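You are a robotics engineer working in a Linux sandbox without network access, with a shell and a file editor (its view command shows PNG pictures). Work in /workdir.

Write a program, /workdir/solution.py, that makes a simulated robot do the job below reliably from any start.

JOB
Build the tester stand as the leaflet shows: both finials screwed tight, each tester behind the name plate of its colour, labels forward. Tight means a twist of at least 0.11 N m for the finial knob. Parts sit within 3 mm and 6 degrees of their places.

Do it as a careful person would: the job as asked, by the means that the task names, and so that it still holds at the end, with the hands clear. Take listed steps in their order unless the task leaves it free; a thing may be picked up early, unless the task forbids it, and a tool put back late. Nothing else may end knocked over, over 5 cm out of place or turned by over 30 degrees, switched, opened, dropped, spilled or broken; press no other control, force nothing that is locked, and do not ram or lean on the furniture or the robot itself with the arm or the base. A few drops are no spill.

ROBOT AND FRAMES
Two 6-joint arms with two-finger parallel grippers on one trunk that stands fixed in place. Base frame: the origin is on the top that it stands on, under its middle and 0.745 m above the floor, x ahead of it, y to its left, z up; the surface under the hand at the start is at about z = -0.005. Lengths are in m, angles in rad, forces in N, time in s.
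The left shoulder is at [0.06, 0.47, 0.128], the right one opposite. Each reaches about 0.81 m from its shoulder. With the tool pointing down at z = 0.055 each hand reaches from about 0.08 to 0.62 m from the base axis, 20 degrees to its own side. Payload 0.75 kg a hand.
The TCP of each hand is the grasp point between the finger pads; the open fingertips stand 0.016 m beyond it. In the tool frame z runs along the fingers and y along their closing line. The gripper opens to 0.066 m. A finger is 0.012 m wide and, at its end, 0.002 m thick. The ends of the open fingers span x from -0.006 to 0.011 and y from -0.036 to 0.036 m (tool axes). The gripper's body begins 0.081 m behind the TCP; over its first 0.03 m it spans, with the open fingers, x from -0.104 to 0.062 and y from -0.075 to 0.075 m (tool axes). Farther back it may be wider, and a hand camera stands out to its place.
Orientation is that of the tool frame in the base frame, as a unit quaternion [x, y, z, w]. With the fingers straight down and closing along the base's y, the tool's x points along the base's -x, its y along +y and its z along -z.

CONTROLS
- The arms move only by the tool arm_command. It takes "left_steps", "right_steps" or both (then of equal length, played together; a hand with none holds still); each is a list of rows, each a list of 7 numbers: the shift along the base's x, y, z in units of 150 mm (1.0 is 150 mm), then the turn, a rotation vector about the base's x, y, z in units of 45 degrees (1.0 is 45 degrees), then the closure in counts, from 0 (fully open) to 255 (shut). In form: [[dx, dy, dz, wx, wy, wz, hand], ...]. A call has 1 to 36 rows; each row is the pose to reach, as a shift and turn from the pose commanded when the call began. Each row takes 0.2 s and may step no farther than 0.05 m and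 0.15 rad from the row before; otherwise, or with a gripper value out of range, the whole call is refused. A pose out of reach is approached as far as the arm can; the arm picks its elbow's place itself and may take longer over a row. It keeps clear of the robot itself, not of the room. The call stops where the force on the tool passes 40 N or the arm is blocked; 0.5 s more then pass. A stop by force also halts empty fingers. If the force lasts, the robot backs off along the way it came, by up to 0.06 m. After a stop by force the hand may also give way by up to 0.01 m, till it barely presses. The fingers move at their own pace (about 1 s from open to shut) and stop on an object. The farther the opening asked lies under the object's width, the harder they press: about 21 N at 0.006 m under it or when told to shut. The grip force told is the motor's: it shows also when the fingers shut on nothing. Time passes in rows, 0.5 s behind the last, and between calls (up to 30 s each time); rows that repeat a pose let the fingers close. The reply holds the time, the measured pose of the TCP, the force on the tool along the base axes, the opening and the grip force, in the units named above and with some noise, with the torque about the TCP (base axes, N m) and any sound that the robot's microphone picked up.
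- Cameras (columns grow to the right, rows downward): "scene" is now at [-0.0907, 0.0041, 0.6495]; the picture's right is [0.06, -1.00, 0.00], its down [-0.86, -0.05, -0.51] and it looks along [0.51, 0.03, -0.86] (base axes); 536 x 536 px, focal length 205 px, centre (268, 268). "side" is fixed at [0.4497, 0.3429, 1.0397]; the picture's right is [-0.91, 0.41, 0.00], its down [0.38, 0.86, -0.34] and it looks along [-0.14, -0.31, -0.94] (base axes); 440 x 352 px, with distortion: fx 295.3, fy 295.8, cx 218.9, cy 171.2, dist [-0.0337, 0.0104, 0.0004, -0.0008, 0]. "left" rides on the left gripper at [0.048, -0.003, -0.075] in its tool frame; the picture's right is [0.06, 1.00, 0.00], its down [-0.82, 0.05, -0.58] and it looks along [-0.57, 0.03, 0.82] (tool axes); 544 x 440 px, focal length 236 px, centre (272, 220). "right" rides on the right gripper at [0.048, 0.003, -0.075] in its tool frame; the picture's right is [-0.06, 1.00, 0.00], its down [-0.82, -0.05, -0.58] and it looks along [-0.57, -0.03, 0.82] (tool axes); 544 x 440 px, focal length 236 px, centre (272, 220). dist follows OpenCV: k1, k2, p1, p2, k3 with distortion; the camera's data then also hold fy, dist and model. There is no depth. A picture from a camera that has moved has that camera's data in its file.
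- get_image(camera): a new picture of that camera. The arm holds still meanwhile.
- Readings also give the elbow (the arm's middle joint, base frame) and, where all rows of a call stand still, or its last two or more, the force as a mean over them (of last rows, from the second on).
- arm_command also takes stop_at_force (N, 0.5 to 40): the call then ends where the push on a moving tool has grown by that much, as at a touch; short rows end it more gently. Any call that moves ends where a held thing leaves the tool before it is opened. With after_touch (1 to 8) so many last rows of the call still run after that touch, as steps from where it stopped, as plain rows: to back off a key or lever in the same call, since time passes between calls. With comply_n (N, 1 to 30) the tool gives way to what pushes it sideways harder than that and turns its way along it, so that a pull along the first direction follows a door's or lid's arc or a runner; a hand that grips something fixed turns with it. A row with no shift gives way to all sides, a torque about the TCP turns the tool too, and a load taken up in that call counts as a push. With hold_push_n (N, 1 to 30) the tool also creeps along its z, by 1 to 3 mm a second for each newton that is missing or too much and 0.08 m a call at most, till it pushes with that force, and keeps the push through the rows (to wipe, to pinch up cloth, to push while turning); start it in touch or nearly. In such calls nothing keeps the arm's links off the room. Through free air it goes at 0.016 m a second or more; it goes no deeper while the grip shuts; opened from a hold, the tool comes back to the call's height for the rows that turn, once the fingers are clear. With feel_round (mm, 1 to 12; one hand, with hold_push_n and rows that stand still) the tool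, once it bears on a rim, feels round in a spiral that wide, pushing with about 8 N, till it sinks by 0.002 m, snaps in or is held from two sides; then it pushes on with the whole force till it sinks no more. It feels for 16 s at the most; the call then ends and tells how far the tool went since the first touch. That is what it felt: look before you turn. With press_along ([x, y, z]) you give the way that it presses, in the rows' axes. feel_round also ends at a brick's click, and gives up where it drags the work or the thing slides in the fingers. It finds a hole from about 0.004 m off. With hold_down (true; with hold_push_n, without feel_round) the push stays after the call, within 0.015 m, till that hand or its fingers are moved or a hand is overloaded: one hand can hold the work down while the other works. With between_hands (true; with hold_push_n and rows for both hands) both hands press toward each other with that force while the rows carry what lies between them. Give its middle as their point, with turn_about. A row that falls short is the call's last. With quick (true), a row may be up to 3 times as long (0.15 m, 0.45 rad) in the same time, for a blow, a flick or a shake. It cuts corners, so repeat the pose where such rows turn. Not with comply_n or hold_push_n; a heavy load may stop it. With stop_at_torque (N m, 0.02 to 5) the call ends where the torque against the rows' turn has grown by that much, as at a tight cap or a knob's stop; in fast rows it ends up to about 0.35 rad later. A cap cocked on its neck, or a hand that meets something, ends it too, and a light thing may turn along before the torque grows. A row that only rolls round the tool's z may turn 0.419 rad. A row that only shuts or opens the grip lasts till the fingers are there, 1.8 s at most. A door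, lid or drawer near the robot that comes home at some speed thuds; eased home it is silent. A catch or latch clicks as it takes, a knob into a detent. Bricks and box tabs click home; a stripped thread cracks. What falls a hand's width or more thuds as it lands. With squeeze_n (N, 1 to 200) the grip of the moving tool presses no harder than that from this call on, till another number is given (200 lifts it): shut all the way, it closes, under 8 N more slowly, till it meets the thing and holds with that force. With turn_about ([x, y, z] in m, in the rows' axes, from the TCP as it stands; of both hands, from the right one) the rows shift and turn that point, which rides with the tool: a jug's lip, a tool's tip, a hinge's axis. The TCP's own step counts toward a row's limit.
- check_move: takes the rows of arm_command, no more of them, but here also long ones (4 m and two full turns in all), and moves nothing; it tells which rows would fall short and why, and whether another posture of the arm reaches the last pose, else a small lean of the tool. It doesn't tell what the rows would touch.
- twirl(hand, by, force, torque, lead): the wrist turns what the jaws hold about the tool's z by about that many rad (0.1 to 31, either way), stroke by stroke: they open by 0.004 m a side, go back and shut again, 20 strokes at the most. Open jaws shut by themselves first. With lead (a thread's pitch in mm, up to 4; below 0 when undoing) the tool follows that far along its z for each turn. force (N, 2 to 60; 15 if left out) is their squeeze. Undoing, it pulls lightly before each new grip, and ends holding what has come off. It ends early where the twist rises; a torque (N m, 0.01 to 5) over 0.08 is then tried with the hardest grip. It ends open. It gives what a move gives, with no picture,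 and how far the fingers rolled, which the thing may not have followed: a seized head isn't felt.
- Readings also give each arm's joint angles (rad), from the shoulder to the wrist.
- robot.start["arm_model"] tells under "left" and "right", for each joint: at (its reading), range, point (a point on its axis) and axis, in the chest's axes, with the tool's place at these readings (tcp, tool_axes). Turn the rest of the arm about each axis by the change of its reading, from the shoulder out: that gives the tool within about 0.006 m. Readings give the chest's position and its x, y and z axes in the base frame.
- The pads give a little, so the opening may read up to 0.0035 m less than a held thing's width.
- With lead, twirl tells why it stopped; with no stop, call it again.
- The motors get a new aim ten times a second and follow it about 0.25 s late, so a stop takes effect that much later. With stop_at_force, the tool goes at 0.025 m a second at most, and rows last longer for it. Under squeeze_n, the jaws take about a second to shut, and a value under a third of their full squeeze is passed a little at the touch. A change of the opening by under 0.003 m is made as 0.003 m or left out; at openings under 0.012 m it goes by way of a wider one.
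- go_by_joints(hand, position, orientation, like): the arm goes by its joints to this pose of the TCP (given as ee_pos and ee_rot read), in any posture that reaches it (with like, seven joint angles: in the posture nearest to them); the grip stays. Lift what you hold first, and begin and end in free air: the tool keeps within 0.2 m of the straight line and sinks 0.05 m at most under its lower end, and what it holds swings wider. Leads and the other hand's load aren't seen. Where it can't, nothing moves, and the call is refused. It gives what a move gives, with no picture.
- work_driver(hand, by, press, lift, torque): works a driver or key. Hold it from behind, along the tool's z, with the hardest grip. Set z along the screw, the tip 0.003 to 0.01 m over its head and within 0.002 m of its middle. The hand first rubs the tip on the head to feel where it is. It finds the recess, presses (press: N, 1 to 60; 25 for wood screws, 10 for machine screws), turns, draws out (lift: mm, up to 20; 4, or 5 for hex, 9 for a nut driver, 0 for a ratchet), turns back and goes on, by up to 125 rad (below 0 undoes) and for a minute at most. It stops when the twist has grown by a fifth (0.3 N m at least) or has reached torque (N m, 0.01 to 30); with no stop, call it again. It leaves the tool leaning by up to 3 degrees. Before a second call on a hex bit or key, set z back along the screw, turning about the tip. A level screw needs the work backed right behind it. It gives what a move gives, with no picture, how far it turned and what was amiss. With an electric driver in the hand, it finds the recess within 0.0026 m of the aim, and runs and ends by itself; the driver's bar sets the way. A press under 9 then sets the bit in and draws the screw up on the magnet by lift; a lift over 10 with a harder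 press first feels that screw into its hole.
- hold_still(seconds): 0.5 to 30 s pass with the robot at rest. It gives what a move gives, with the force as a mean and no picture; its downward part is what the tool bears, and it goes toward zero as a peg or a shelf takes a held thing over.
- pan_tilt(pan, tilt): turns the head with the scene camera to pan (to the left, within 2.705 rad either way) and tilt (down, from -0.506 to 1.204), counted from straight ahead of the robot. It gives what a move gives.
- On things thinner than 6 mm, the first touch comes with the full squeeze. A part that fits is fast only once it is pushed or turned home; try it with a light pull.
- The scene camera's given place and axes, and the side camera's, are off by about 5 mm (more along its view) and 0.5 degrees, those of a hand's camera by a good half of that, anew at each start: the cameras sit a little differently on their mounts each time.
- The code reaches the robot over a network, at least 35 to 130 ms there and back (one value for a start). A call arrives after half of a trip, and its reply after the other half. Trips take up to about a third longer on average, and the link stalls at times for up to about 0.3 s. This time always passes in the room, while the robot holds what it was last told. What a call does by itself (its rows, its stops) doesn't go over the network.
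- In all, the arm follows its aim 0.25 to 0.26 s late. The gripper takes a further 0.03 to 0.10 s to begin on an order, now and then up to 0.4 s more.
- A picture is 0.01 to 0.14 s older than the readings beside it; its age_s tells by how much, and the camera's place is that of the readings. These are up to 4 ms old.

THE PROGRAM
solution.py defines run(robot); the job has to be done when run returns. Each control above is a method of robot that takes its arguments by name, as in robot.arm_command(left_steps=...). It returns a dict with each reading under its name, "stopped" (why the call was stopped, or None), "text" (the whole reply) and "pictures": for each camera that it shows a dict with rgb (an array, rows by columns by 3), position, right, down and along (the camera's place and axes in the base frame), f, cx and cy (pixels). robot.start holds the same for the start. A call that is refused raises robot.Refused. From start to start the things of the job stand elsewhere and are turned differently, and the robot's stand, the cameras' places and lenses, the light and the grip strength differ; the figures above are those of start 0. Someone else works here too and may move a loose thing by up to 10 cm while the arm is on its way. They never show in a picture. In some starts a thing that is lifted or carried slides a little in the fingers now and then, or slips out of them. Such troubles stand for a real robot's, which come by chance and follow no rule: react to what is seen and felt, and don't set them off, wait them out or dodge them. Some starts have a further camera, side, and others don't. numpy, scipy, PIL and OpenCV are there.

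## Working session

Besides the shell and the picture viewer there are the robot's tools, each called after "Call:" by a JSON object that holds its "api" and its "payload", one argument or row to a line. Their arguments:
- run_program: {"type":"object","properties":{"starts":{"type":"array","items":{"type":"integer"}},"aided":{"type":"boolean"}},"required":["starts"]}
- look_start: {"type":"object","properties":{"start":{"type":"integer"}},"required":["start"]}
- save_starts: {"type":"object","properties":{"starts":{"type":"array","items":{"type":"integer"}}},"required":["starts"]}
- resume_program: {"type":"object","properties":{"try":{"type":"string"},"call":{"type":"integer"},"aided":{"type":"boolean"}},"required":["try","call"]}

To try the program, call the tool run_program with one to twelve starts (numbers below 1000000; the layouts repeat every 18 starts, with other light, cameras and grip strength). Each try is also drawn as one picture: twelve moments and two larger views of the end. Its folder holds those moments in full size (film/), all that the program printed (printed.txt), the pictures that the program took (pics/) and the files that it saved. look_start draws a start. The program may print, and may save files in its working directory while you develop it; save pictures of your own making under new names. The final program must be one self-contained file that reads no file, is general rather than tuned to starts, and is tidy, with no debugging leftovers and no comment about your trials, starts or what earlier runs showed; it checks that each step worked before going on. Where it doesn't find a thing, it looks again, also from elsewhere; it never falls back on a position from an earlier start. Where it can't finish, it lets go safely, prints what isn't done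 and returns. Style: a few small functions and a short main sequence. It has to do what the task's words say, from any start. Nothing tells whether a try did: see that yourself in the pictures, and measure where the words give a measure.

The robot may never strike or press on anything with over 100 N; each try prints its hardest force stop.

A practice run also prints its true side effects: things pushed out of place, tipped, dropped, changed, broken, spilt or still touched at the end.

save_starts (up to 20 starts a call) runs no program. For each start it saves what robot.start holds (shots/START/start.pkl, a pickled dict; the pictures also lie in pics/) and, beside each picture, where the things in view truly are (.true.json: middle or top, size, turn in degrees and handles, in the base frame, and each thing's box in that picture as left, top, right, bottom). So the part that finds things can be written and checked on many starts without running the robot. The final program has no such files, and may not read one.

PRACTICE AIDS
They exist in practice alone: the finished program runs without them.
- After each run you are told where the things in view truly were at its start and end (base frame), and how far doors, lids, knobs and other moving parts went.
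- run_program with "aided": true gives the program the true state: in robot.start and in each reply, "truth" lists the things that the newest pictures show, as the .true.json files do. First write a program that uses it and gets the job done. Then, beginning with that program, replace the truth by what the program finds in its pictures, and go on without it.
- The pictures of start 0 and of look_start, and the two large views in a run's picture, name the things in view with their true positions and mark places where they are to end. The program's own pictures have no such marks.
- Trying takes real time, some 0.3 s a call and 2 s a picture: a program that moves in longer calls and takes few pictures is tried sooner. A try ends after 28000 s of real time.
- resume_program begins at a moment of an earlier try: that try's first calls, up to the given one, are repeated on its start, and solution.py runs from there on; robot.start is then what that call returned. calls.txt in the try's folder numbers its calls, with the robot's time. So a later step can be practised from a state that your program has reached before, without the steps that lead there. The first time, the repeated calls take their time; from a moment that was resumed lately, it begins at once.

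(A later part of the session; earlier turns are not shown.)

View /workdir/v/m0.png

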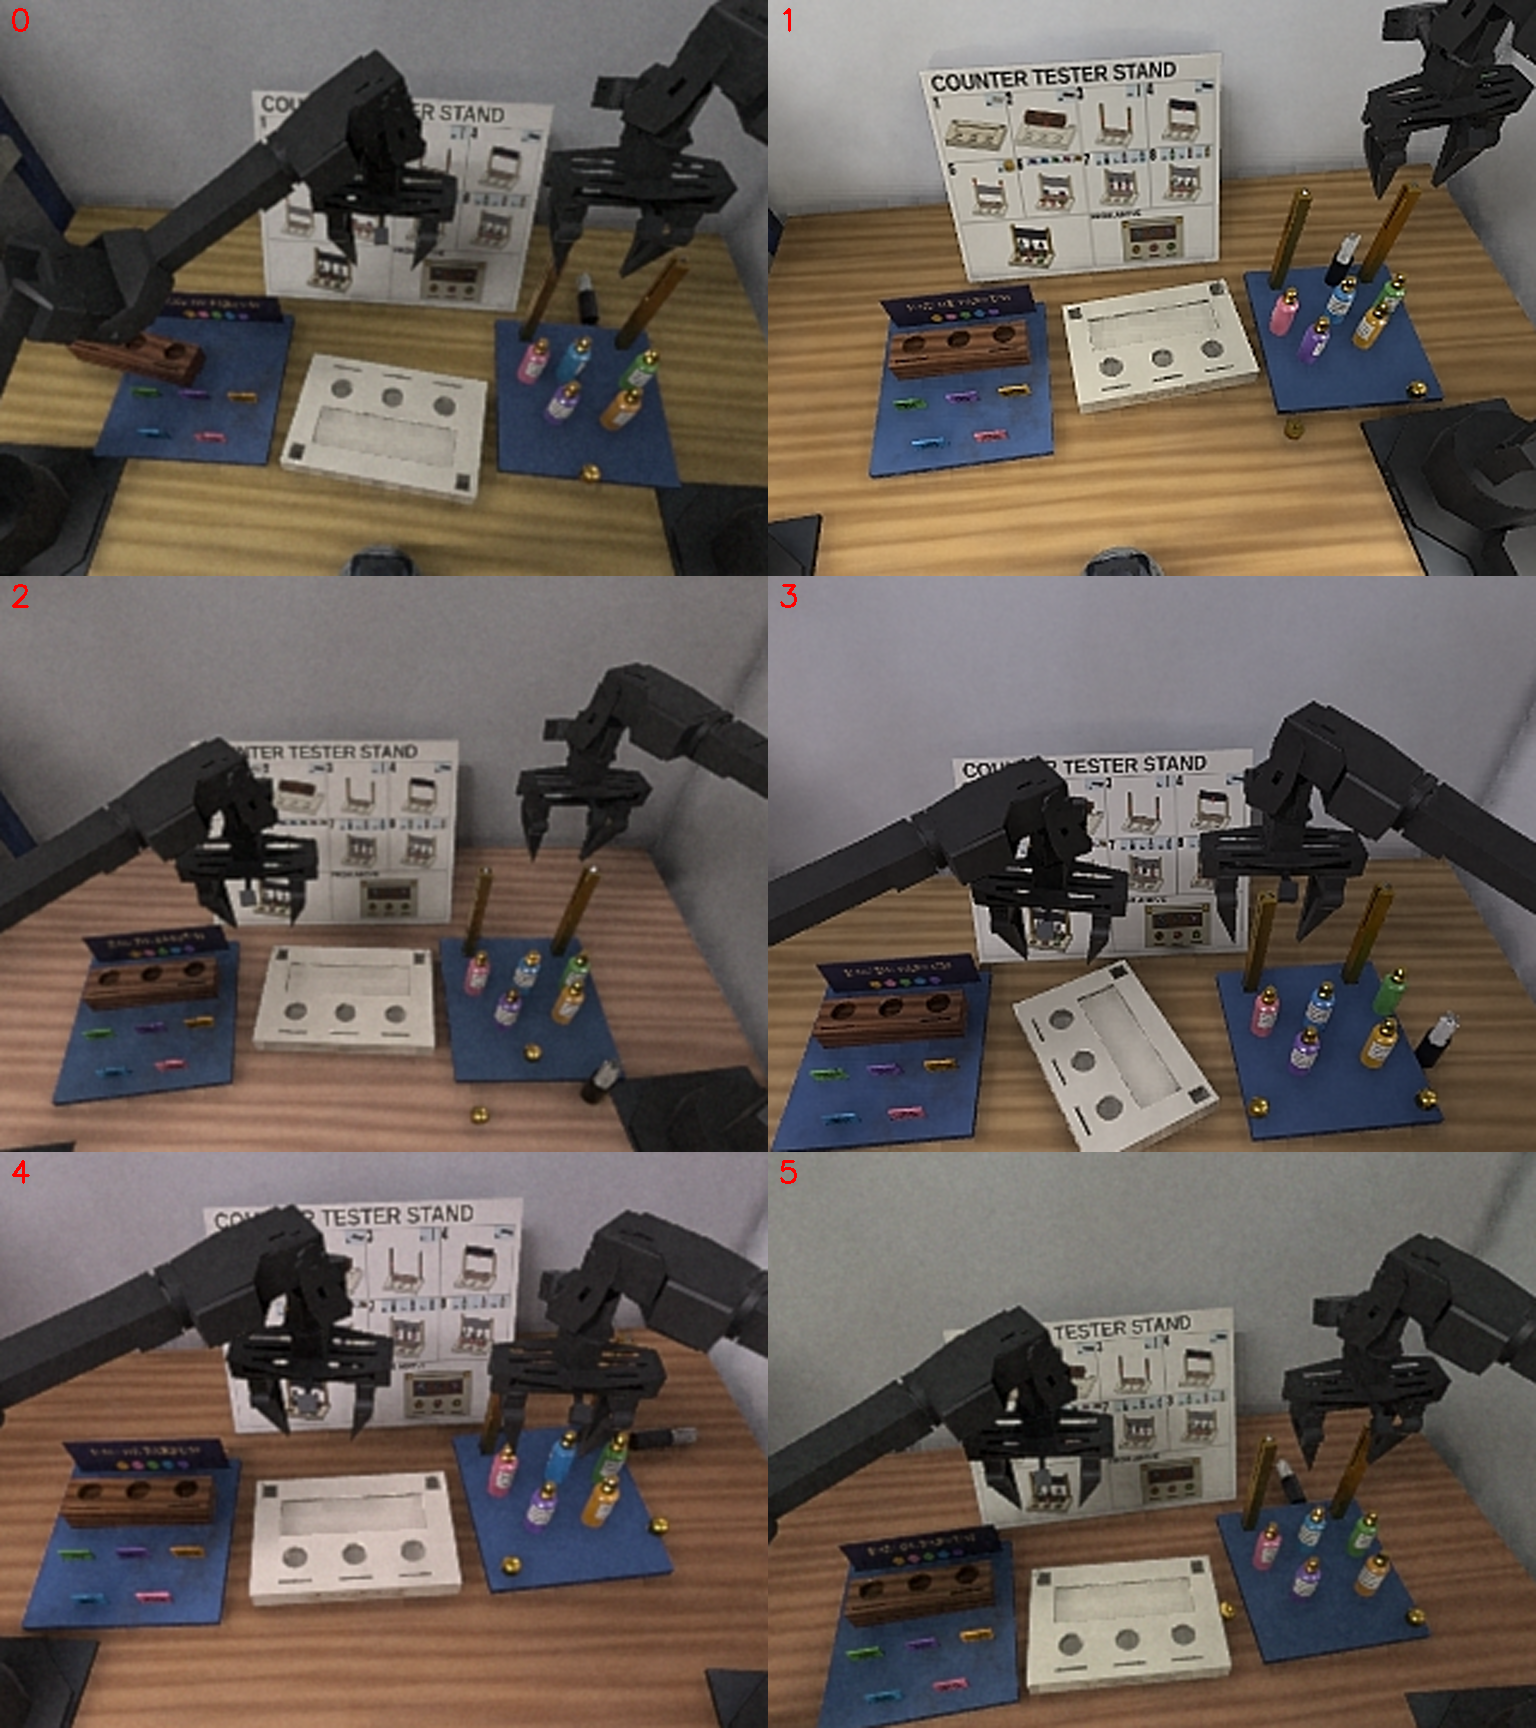

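View /workdir/v/m1.png

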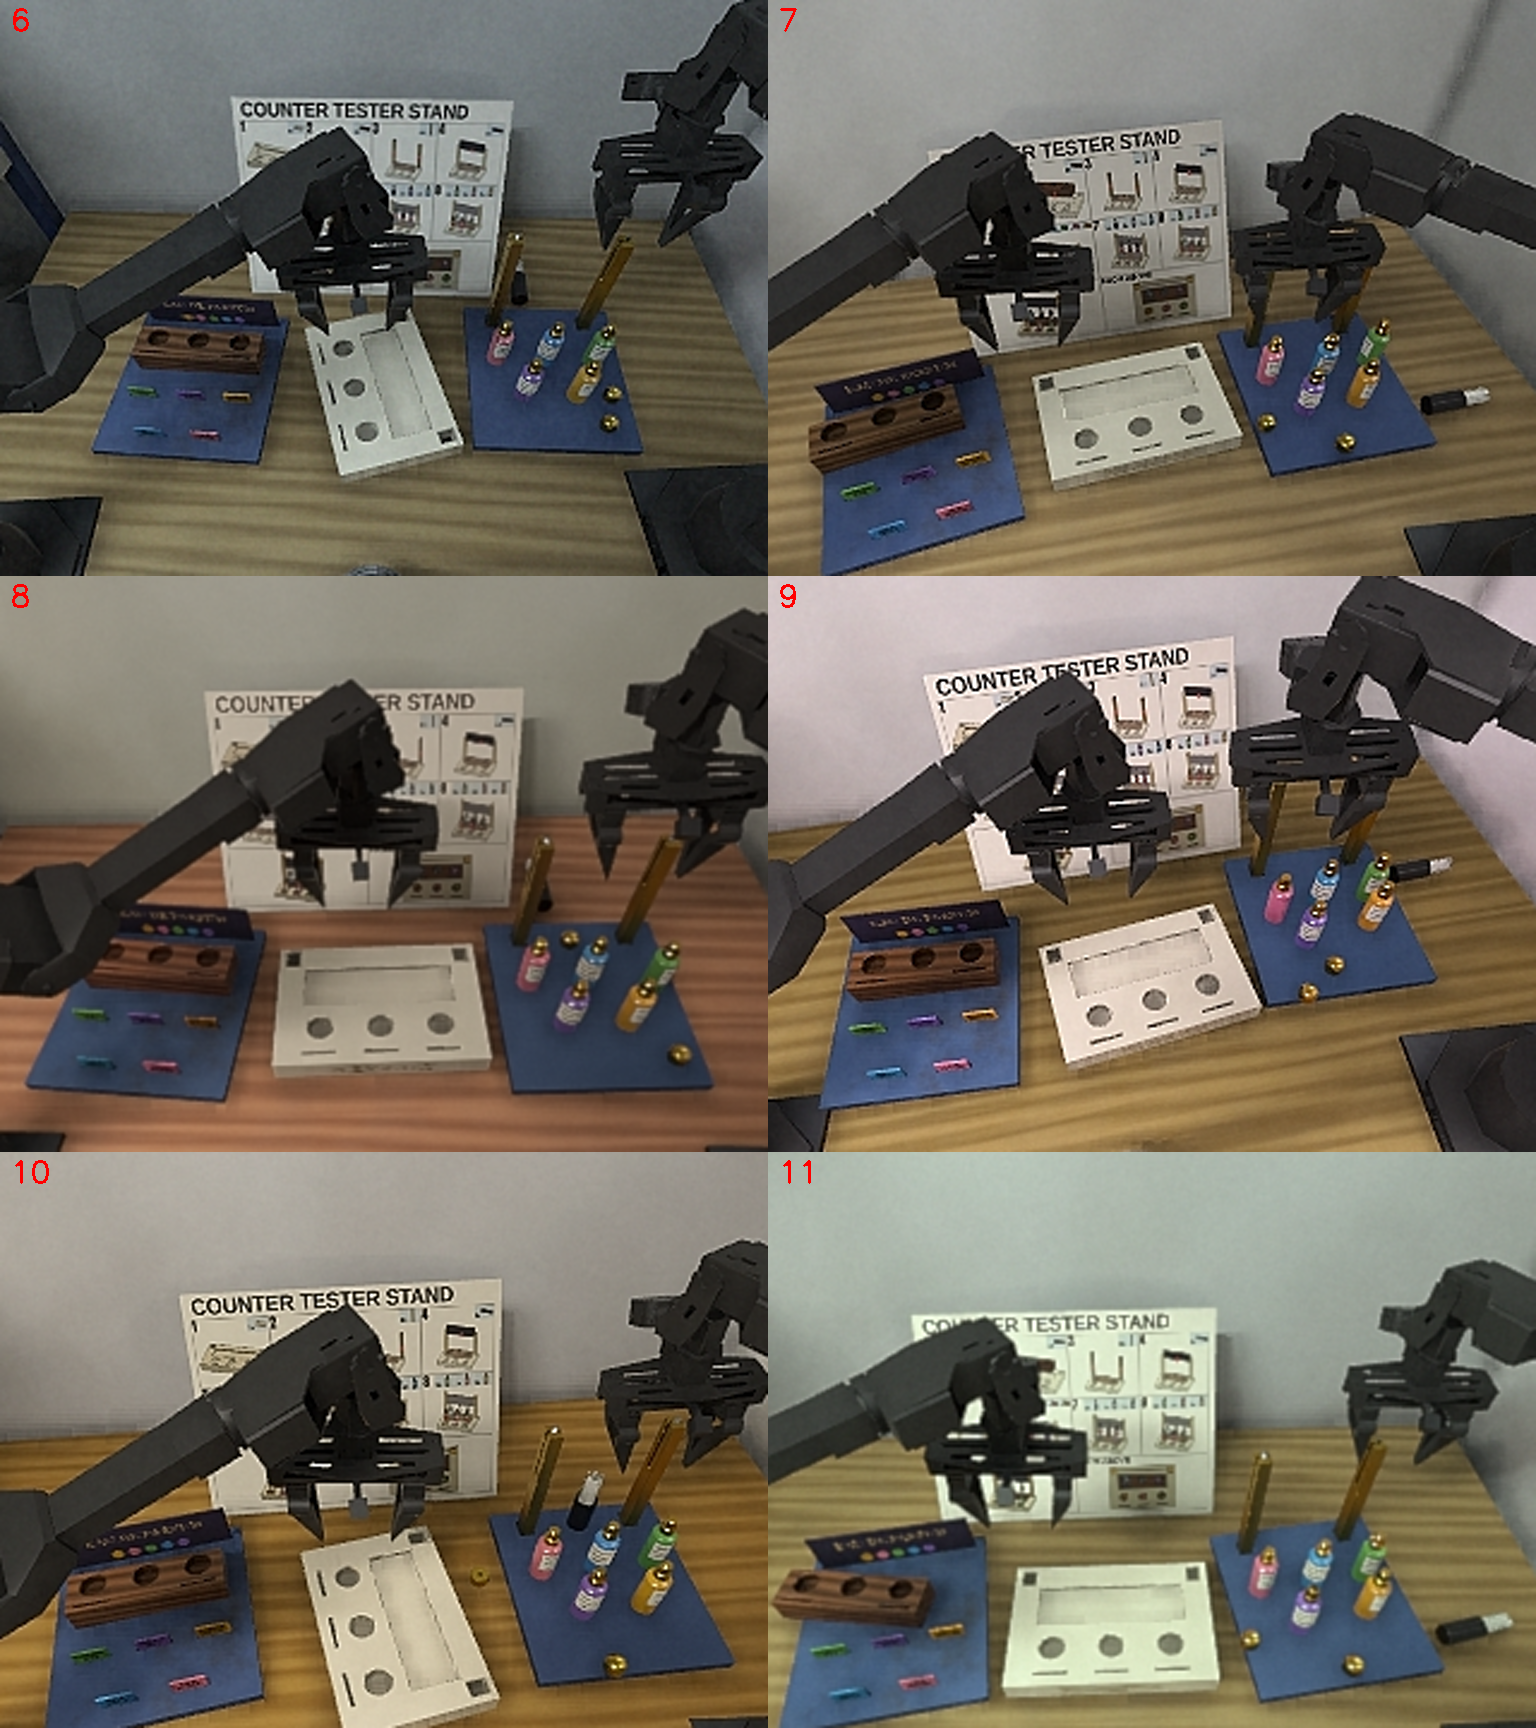

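View /workdir/v/m2.png

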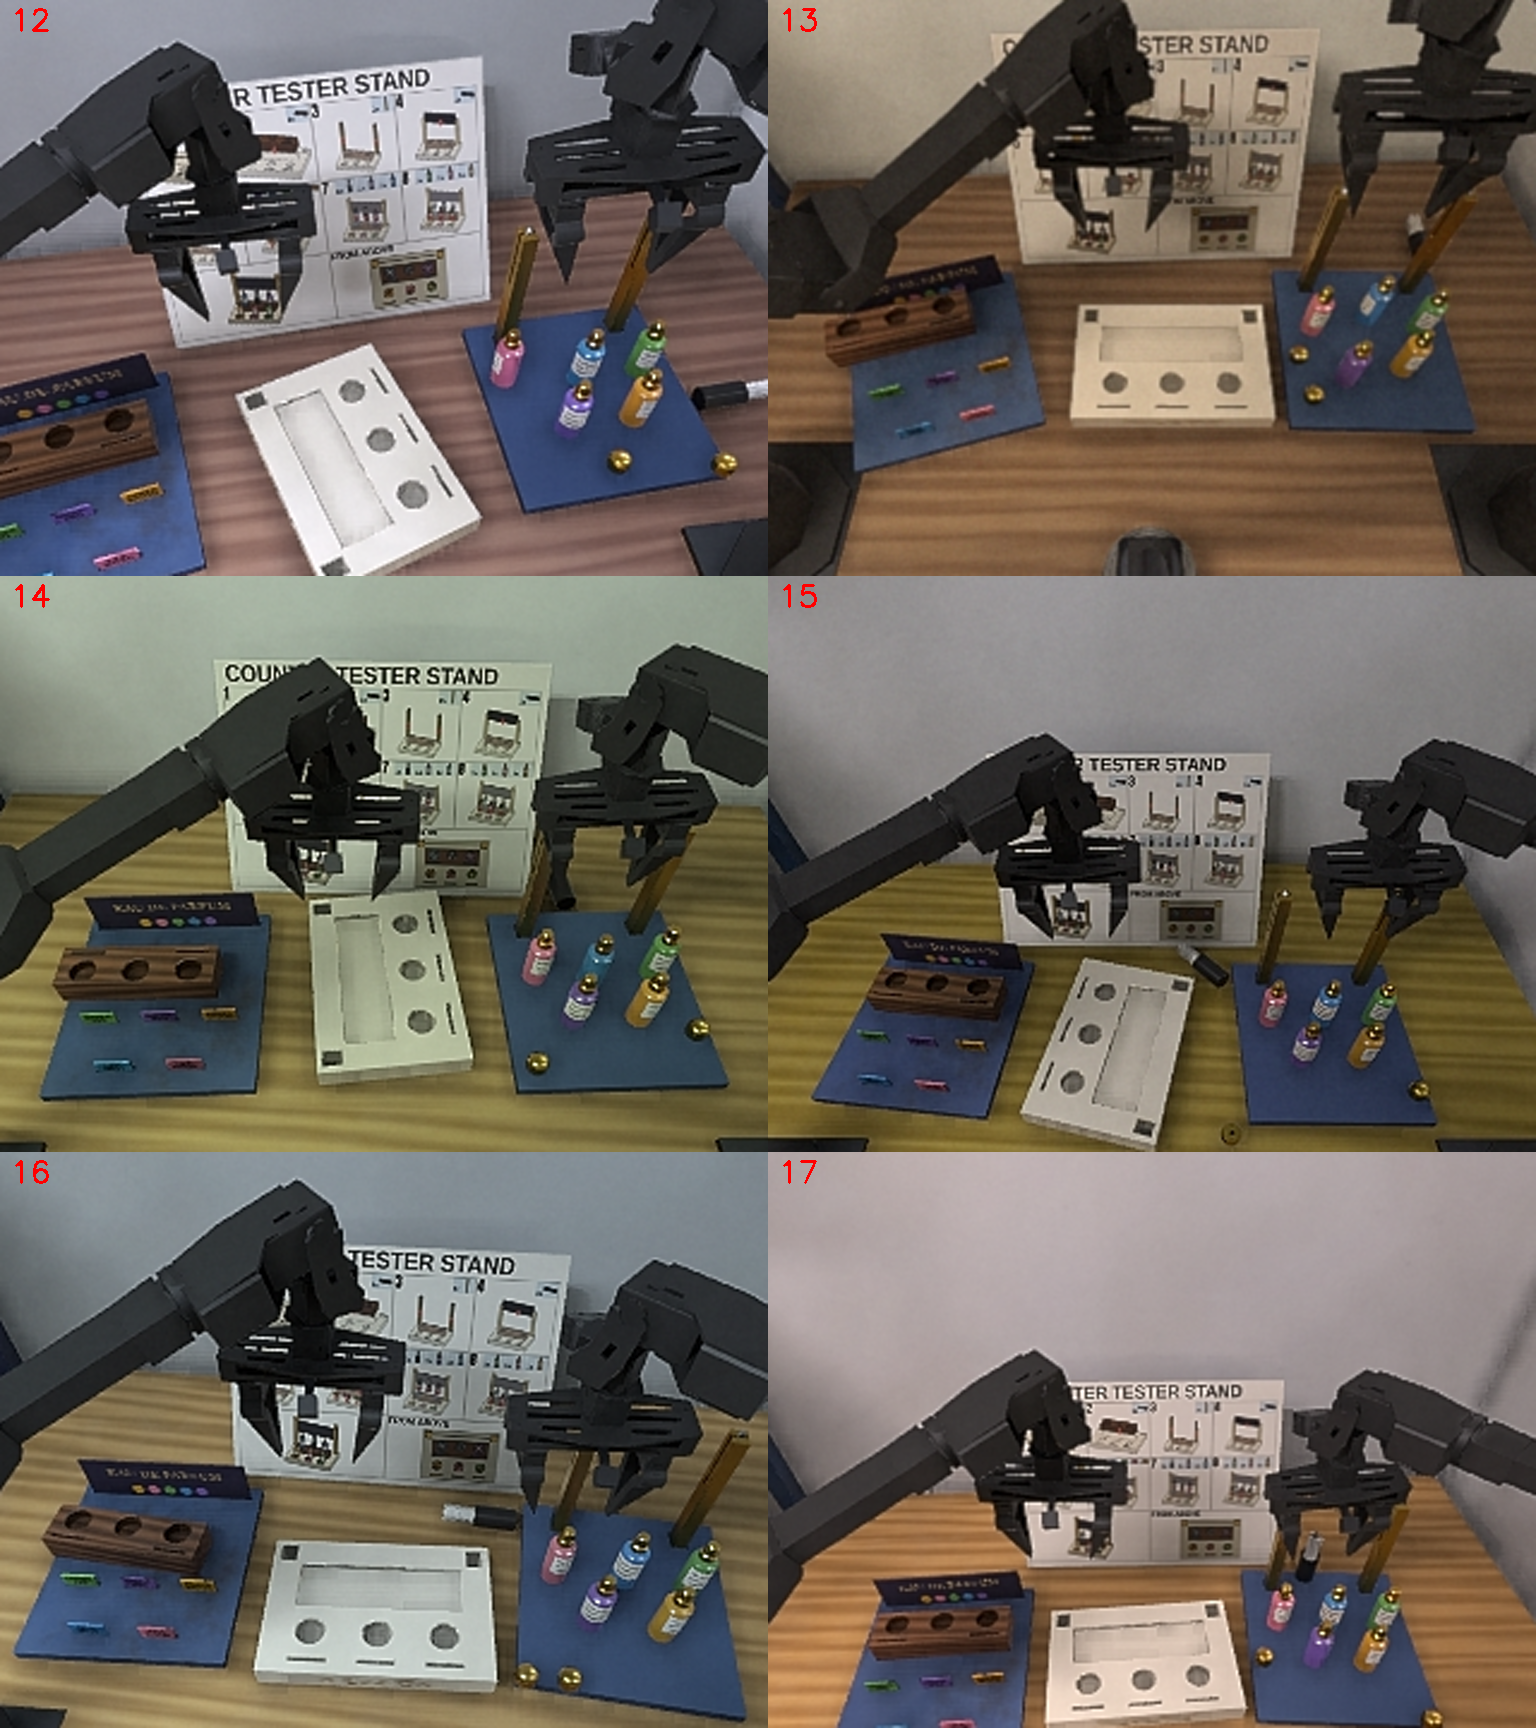

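```bash
cd /workdir; cat > lib0.py <<'E'
import numpy as np, cv2, pickle
from scipy.spatial.transform import Rotation as Rot
DOWN=np.array([[-1,0,0],[0,1,0],[0,0,-1.]])
def Rz(a): return Rot.from_rotvec([0,0,a]).as_matrix()
def Ry(a): return Rot.from_rotvec([0,a,0]).as_matrix()
def Rx(a): return Rot.from_rotvec([a,0,0]).as_matrix()
class Arm:
    def __init__(s,robot,side):
        s.robot=robot; s.side=side; s.r=robot.start
        s.p=np.array(s.r[side+'_ee_pos']); s.R=Rot.from_quat(s.r[side+'_ee_rot']).as_matrix(); s.g=0
    def pos(s): return np.array(s.r[s.side+'_ee_pos'])
    def rot(s): return Rot.from_quat(s.r[s.side+'_ee_rot']).as_matrix()
    def go(s,p=None,R=None,g=None,step=0.04,hold=1,**kw):
        p=s.p if p is None else np.array(p,float); R=s.R if R is None else R
        if g is not None: s.g=g
        d=p-s.p; w=Rot.from_matrix(R@s.R.T).as_rotvec()
        n=max(1,int(np.ceil(max(np.linalg.norm(d)/step,np.linalg.norm(w)/0.14))))
        rows=[[*(d*min(i,n)/n/0.15),*(w*min(i,n)/n/(np.pi/4)),s.g] for i in range(1,n+1+hold)]
        rows=[[float(v) for v in r] for r in rows]
        s.r=s.robot.arm_command(**{s.side+'_steps':rows},**kw)
        s.p=p;s.R=R
        print(s.side,'cmd',p.round(4),'err',((s.pos()-p)*1000).round(1),np.degrees(Rot.from_matrix(s.rot()@R.T).as_rotvec()).round(2),'F',s.r[s.side+'_contact_force'],s.r['stopped'],list(s.r['pictures']))
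        return s.r
E
cat lib0.py > solution.py; cat >> solution.py <<'E'
def run(robot):
    print([m for m in dir(robot) if not m.startswith('_')])
    print(robot.start.get('truth'))
    L=Arm(robot,'left');R=Arm(robot,'right')
    R.go([0.3,-0.38,0.32])
    R.go([0.40,-0.1,0.25],Ry(-0.5)@DOWN)
    print(R.r['text'])
    r=robot.get_image(camera='right'); print(r['text']); print(r.keys()); print(r.get('truth'))
    for y in (-0.2,-0.1,0.0):
        for z,x in ((0.22,0.47),(0.14,0.45),(0.08,0.44)):
            R.go([x,y,z],Ry(-0.5)@DOWN)
            robot.get_image(camera='right')
        R.go([0.42,y,0.25])
    R.go([0.3,-0.1,0.3],DOWN)
    robot.get_image(camera='scene')
E
```

```text
(no output)
```

Call:
{"api": "run_program", "payload": {
  "starts": [1],
  "aided": true
}}

```text
start 1: the program ran to its end; ended at 25 s after 26 calls; force stops 0; side effects: none; picture: runs/003_start1/film.png
truly, at the start (base frame, m): display plinth middle [0.344, -0.106, 0.007], turned -88.0 degrees; riser middle [0.372, 0.178, 0.023], turned -92.0 degrees; display post middle [0.427, -0.319, 0.094], turned -95.0 degrees; display post middle [0.414, -0.468, 0.094], turned -95.0 degrees; header card middle [0.444, 0.175, 0.031], turned -92.0 degrees; name plate middle [0.295, 0.108, 0.009], turned -92.0 degrees; tester middle [0.294, -0.414, 0.049], turned 174.0 degrees; name plate middle [0.231, 0.143, 0.009], turned -92.0 degrees; tester middle [0.34, -0.297, 0.049], turned 92.0 degrees; name plate middle [0.3, 0.252, 0.009], turned -92.0 degrees; tester middle [0.339, -0.461, 0.049], turned -85.0 degrees; name plate middle [0.234, 0.223, 0.009], turned -92.0 degrees; tester middle [0.346, -0.386, 0.049], turned -125.0 degrees; name plate middle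 [0.297, 0.18, 0.009], turned -92.0 degrees; tester middle [0.283, -0.323, 0.049], turned -38.0 degrees; blotter cup middle [0.416, -0.414, 0.052], turned 144.0 degrees
truly, at the end (base frame, m): display plinth middle [0.344, -0.106, 0.007], turned -88.0 degrees; riser middle [0.372, 0.178, 0.023], turned -92.0 degrees; display post middle [0.427, -0.319, 0.094], turned -95.0 degrees; display post middle [0.414, -0.468, 0.094], turned -95.0 degrees; header card middle [0.444, 0.175, 0.031], turned -92.0 degrees; name plate middle [0.295, 0.108, 0.009], turned -92.0 degrees; tester middle [0.294, -0.414, 0.049], turned 174.0 degrees; name plate middle [0.231, 0.143, 0.009], turned -92.0 degrees; tester middle [0.34, -0.297, 0.049], turned 92.0 degrees; name plate middle [0.3, 0.252, 0.009], turned -92.0 degrees; tester middle [0.339, -0.461, 0.049], turned -85.0 degrees; name plate middle [0.234, 0.223, 0.009], turned -92.0 degrees; tester middle [0.346, -0.386, 0.049], turned -125.0 degrees; name plate middle [0.297, 0.18, 0.009], turned -92.0 degrees; tester middle [0.283, -0.323, 0.049], turned -38.0 degrees; blotter cup middle [0.416, -0.414, 0.052], turned 144.0 degrees
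09], 'size': [0.04, 0.003, 0.028], 'yaw': -92.0, 'tilt': 0, 'foot_top_z': [-0.005, 0.023]}, {'name': 'tester', 'centre': [0.34, -0.297, 0.049], 'size': [0.03, 0.03, 0.088], 'yaw': 92.0, 'tilt': 0, 'foot_top_z': [0.005, 0.093]}, {'name': 'name plate', 'centre': [0.3, 0.252, 0.009], 'size': [0.04, 0.003, 0.028], 'yaw': -92.0, 'tilt': 0, 'foot_top_z': [-0.005, 0.023]}, {'name': 'tester', 'centre': [0.339, -0.461, 0.049], 'size': [0.03, 0.03, 0.088], 'yaw': -85.0, 'tilt': 0, 'foot_top_z': [0.005, 0.093]}, {'name': 'name plate', 'centre': [0.234, 0.223, 0.009], 'size': [0.04, 0.003, 0.028], 'yaw': -92.0, 'tilt': 0, 'foot_top_z': [-0.005, 0.023]}, {'name': 'tester', 'centre': [0.346, -0.386, 0.049], 'size': [0.03, 0.03, 0.088], 'yaw': -125.0, 'tilt': 0, 'foot_top_z': [0.005, 0.093]}, {'name': 'name plate', 'centre': [0.297, 0.18, 0.009], 'size': [0.04, 0.003, 0.028], 'yaw': -92.0, 'tilt': 0, 'foot_top_z': [-0.005, 0.023]}, {'name': 'tester', 'centre': [0.283, -0.323, 0.049], 'size': [0.03, 0.03, 0.088], 'yaw': -38.0, 'tilt': 0, 'foot_top_z': [0.005, 0.093]}, {'name': 'blotter cup', 'centre': [0.416, -0.414, 0.052], 'size': [0.03, 0.03, 0.094], 'yaw': 144.0, 'tilt': 0, 'foot_top_z': [0.005, 0.099]}]
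right cmd [ 0.47 -0.2   0.22] err [ -0.7   2.  -11.3] [-1.06  0.88 -0.03] F [5.3, 5.5, 0.7] None []
right cmd [ 0.45 -0.2   0.14] err [ 2.  -2.4 -4.9] [-0.64  0.27 -0.28] F [3.3, 2.4, 1.3] None []
right cmd [ 0.44 -0.2   0.08] err [ 1.  -3.7  0. ] [-0.19 -0.31 -0.17] F [1.6, 0.8, 2.9] None []
right cmd [ 0.42 -0.2   0.25] err [  0.2  -2.2 -12.8] [-1.47  0.88 -0.26] F [0.2, 0.3, -4.5] None []
right cmd [ 0.47 -0.1   0.22] err [-0.4 -1.2 -7. ] [-0.86  0.41  0.13] F [-6.2, -7.7, -4.0] None []
right cmd [ 0.45 -0.1   0.14] err [  2.1  -2.7 -15. ] [-1.5   0.74 -0.15] F [5.9, 6.6, 0.7] None []
right cmd [ 0.44 -0.1   0.08] err [ 2.  -2.4  1.2] [-0.44 -0.31 -0.11] F [0.8, 0.2, 2.5] None []
right cmd [ 0.42 -0.1   0.25] err [  2.7  -1.3 -18.7] [-1.94  0.88 -0.26] F [-0.4, 0.3, -4.0] None []
right cmd [0.47 0.   0.22] err [ -8.5 -21.7  -4.1] [-0.81  0.16 -0.09] F [-2.5, -4.2, -0.4] None []
right cmd [0.45 0.   0.14] err [ -8.6 -21.5 -15.3] [-1.92  0.74  0.1 ] F [7.2, 10.6, -0.1] None []
right cmd [0.44 0.   0.08] err [-11.  -24.   -8.8] [-1.53  0.3  -0.04] F [4.0, 6.6, 0.1] None []
right cmd [0.42 0.   0.25] err [ -8.  -22.2  -1.3] [-0.89  0.05 -0.23] F [-5.2, -11.9, -6.2] None []
right cmd [ 0.3 -0.1  0.3] err [ -6.6 -13.7  -1.4] [-1.26 -0.23  0.34] F [4.9, 7.6, 4.9] None []
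```

```bash
cd /workdir/runs/003_start1; ls . pics film; cut -c1-400 printed.txt | head -60; cat calls.txt | cut -c1-200 | head
```

```text
.:
calls.txt
film
film.png
pics
printed.txt
solution.py

film:
00_0s.png
01_5s.png
02_5s.png
03_12s.png
04_12s.png
05_18s.png
06_18s.png
07_23s.png
08_23s.png
09_25s.png
10_25s.png
11_25s.png

pics:
000_left.json
000_left.png
000_right.json
000_right.png
000_scene.json
000_scene.png
000_side.json
000_side.png
003_right.json
003_right.png
006_right.json
006_right.png
008_right.json
008_right.png
010_right.json
010_right.png
014_right.json
014_right.png
016_right.json
016_right.png
018_right.json
018_right.png
022_right.json
022_right.png
024_right.json
024_right.png
026_right.json
026_right.png
030_scene.json
030_scene.png
['Refused', 'start']
[{'name': 'display plinth', 'centre': [0.344, -0.106, 0.007], 'size': [0.26, 0.176, 0.032], 'yaw': -88.0, 'tilt': 0, 'foot_top_z': [-0.009, 0.023]}, {'name': 'riser', 'centre': [0.372, 0.178, 0.023], 'size': [0.19, 0.056, 0.036], 'yaw': -92.0, 'tilt': 0, 'foot_top_z': [0.005, 0.041]}, {'name': 'display post', 'centre': [0.427, -0.319, 0.094], 'size': [0.018, 0.022, 0.197], 'yaw': -95.0, 'tilt': 0,
right cmd [ 0.3  -0.38  0.32] err [ 2.9 -2.5 -3.5] [-0.11  0.57 -0.12] F [1.6, 0.4, -3.4] None []
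right cmd [ 0.4  -0.1   0.25] err [ 0.3 -1.1 -5.3] [-1.08  0.3   0.08] F [-3.4, -6.2, -3.1] None []
time: 3.6
left_ee_pos: [0.3958, 0.4677, 0.2681]
left_ee_rot: [0.006, 1.0, -0.002, -0.01]
left_contact_force: [0.0, -0.3, -0.2]
left_ft_torque: [0.03, -0.1, 0.04]
left_gripper_width: 0.066
left_grasp_force: 0.1
left_joint angles: [0.005, -0.058, 0.0, 1.504, 0.002, 1.716, -0.007]
left_elbow: [0.1021, 0.47, 0.4312]
right_ee_pos: [0.4003, -0.1011, 0.2447]
right_ee_rot: [-0.003, 0.97, -0.009, 0.245]
right_contact_force: [-3.4, -6.2, -3.1]
right_ft_torque: [0.0, 0.07, -0.03]
right_gripper_width: 0.066
right_grasp_force: 0.0
right_joint angles: [0.988, 0.305, 0.0, 1.185, -0.422, 1.395, 1.002]
right_elbow: [0.1411, -0.3469, 0.396]
right joints allow a turn about the tool's z of: [1.92, -4.014]
chest position: [-0.0001, -0.0, 0.1279]
chest axes: [[1.0, 0.0, 0.0], [0.0, 1.0, 0.0], [0.0, 0.0, 1.0]]
head pan, tilt: [-0.18, 1.033]
taken
dict_keys(['stopped', 'text', 'taken', 'truth', 'pictures'])
[{'name': 'display plinth', 'centre': [0.344, -0.106, 0.007], 'size': [0.26, 0.176, 0.032], 'yaw': -88.0, 'tilt': 0, 'foot_top_z': [-0.009, 0.023]}, {'name': 'riser', 'centre': [0.372, 0.178, 0.023], 'size': [0.19, 0.056, 0.036], 'yaw': -92.0, 'tilt': 0, 'foot_top_z': [0.005, 0.041]}, {'name': 'display post', 'centre': [0.427, -0.319, 0.094], 'size': [0.018, 0.022, 0.197], 'yaw': -95.0, 'tilt': 0,
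right cmd [ 0.47 -0.2   0.22] err [ -0.7   2.  -11.3] [-1.06  0.88 -0.03] F [5.3, 5.5, 0.7] None []
right cmd [ 0.45 -0.2   0.14] err [ 2.  -2.4 -4.9] [-0.64  0.27 -0.28] F [3.3, 2.4, 1.3] None []
right cmd [ 0.44 -0.2   0.08] err [ 1.  -3.7  0. ] [-0.19 -0.31 -0.17] F [1.6, 0.8, 2.9] None []
right cmd [ 0.42 -0.2   0.25] err [  0.2  -2.2 -12.8] [-1.47  0.88 -0.26] F [0.2, 0.3, -4.5] None []
right cmd [ 0.47 -0.1   0.22] err [-0.4 -1.2 -7. ] [-0.86  0.41  0.13] F [-6.2, -7.7, -4.0] None []
right cmd [ 0.45 -0.1   0.14] err [  2.1  -2.7 -15. ] [-1.5   0.74 -0.15] F [5.9, 6.6, 0.7] None []
right cmd [ 0.44 -0.1   0.08] err [ 2.  -2.4  1.2] [-0.44 -0.31 -0.11] F [0.8, 0.2, 2.5] None []
right cmd [ 0.42 -0.1   0.25] err [  2.7  -1.3 -18.7] [-1.94  0.88 -0.26] F [-0.4, 0.3, -4.0] None []
right cmd [0.47 0.   0.22] err [ -8.5 -21.7  -4.1] [-0.81  0.16 -0.09] F [-2.5, -4.2, -0.4] None []
right cmd [0.45 0.   0.14] err [ -8.6 -21.5 -15.3] [-1.92  0.74  0.1 ] F [7.2, 10.6, -0.1] None []
right cmd [0.44 0.   0.08] err [-11.  -24.   -8.8] [-1.53  0.3  -0.04] F [4.0, 6.6, 0.1] None []
right cmd [0.42 0.   0.25] err [ -8.  -22.2  -1.3] [-0.89  0.05 -0.23] F [-5.2, -11.9, -6.2] None []
right cmd [ 0.3 -0.1  0.3] err [ -6.6 -13.7  -1.4] [-1.26 -0.23  0.34] F [4.9, 7.6, 4.9] None []
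1 1.2 s arm_command
2 3.6 s arm_command
3 3.8 s get_image
4 5.4 s arm_command
5 5.5 s get_image
6 7.1 s arm_command
7 7.2 s get_image
8 8.4 s arm_command
9 8.6 s get_image
10 10.4 s arm_command
```

View /workdir/runs/003_start1/film.png

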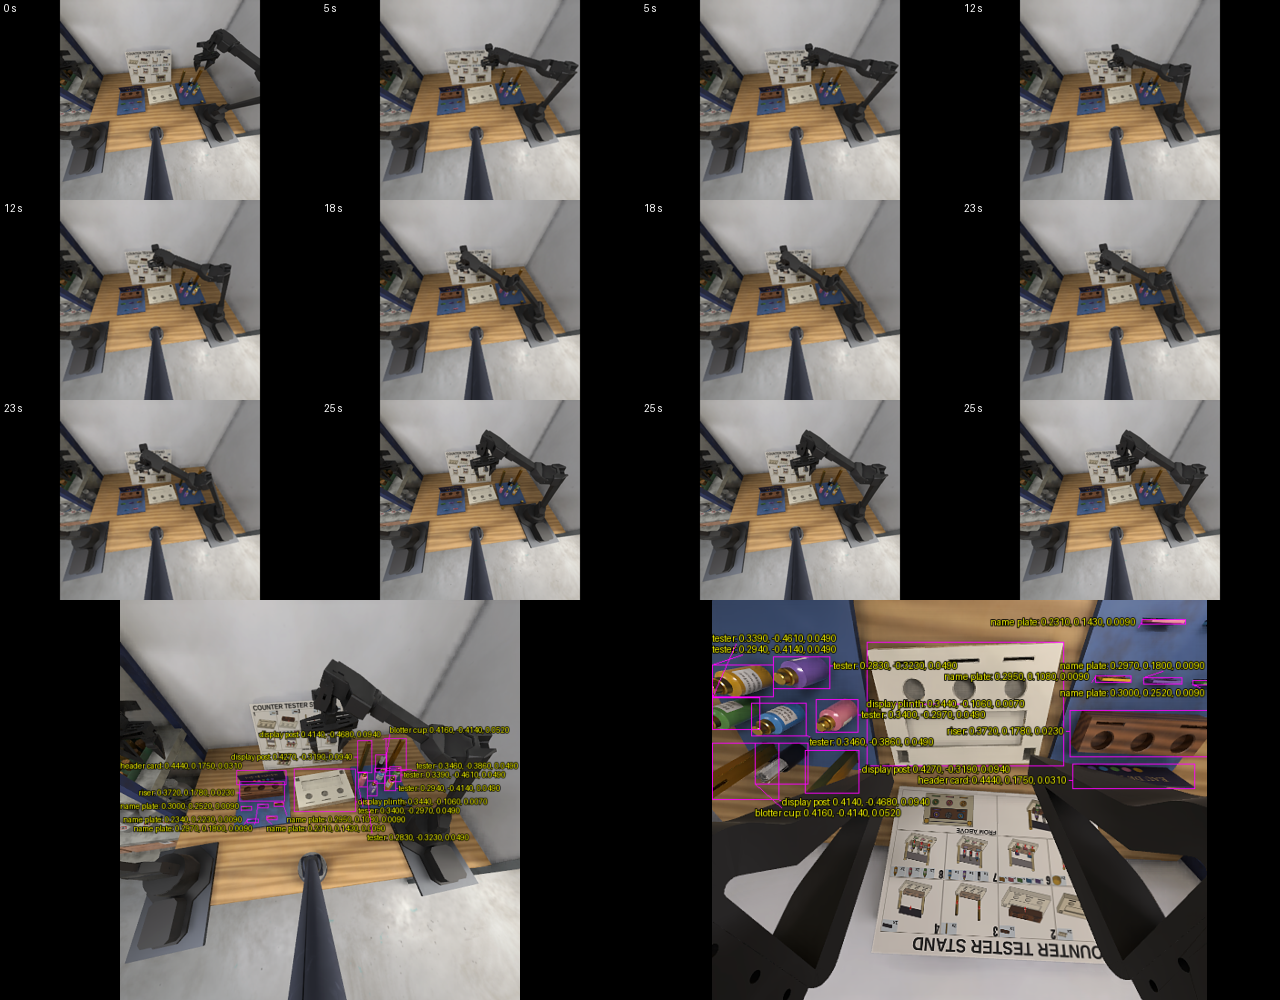

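```bash
cd /workdir; cat > mont.py <<'E'
import cv2,numpy as np,sys
# usage: mont.py out cols scale flip files...
out,cols,sc,flip=sys.argv[1],int(sys.argv[2]),float(sys.argv[3]),int(sys.argv[4])
ims=[]
for f in sys.argv[5:]:
    crop=None
    if ':' in f: f,c=f.split(':'); crop=[int(v) for v in c.split(',')]
    im=cv2.imread(f)
    if crop: im=im[crop[1]:crop[3],crop[0]:crop[2]]
    if flip: im=im[::-1,::-1]
    im=cv2.resize(im,None,fx=sc,fy=sc,interpolation=cv2.INTER_CUBIC if sc>1 else cv2.INTER_AREA)
    cv2.putText(im,f.split('/')[-1][:-4],(4,14),0,.45,(0,255,255),1)
    ims.append(im)
H=max(i.shape[0] for i in ims);W=max(i.shape[1] for i in ims)
ims=[cv2.copyMakeBorder(i,0,H-i.shape[0],0,W-i.shape[1],0) for i in ims]
while len(ims)%cols: ims.append(ims[0]*0)
cv2.imwrite(out,np.vstack([np.hstack(ims[i:i+cols]) for i in range(0,len(ims),cols)]))
E
P=runs/003_start1/pics; python3 mont.py v/a.png 2 1.5 1 $P/003_right.png $P/008_right.png $P/010_right.png $P/018_right.png
```

```text
(no output)
```

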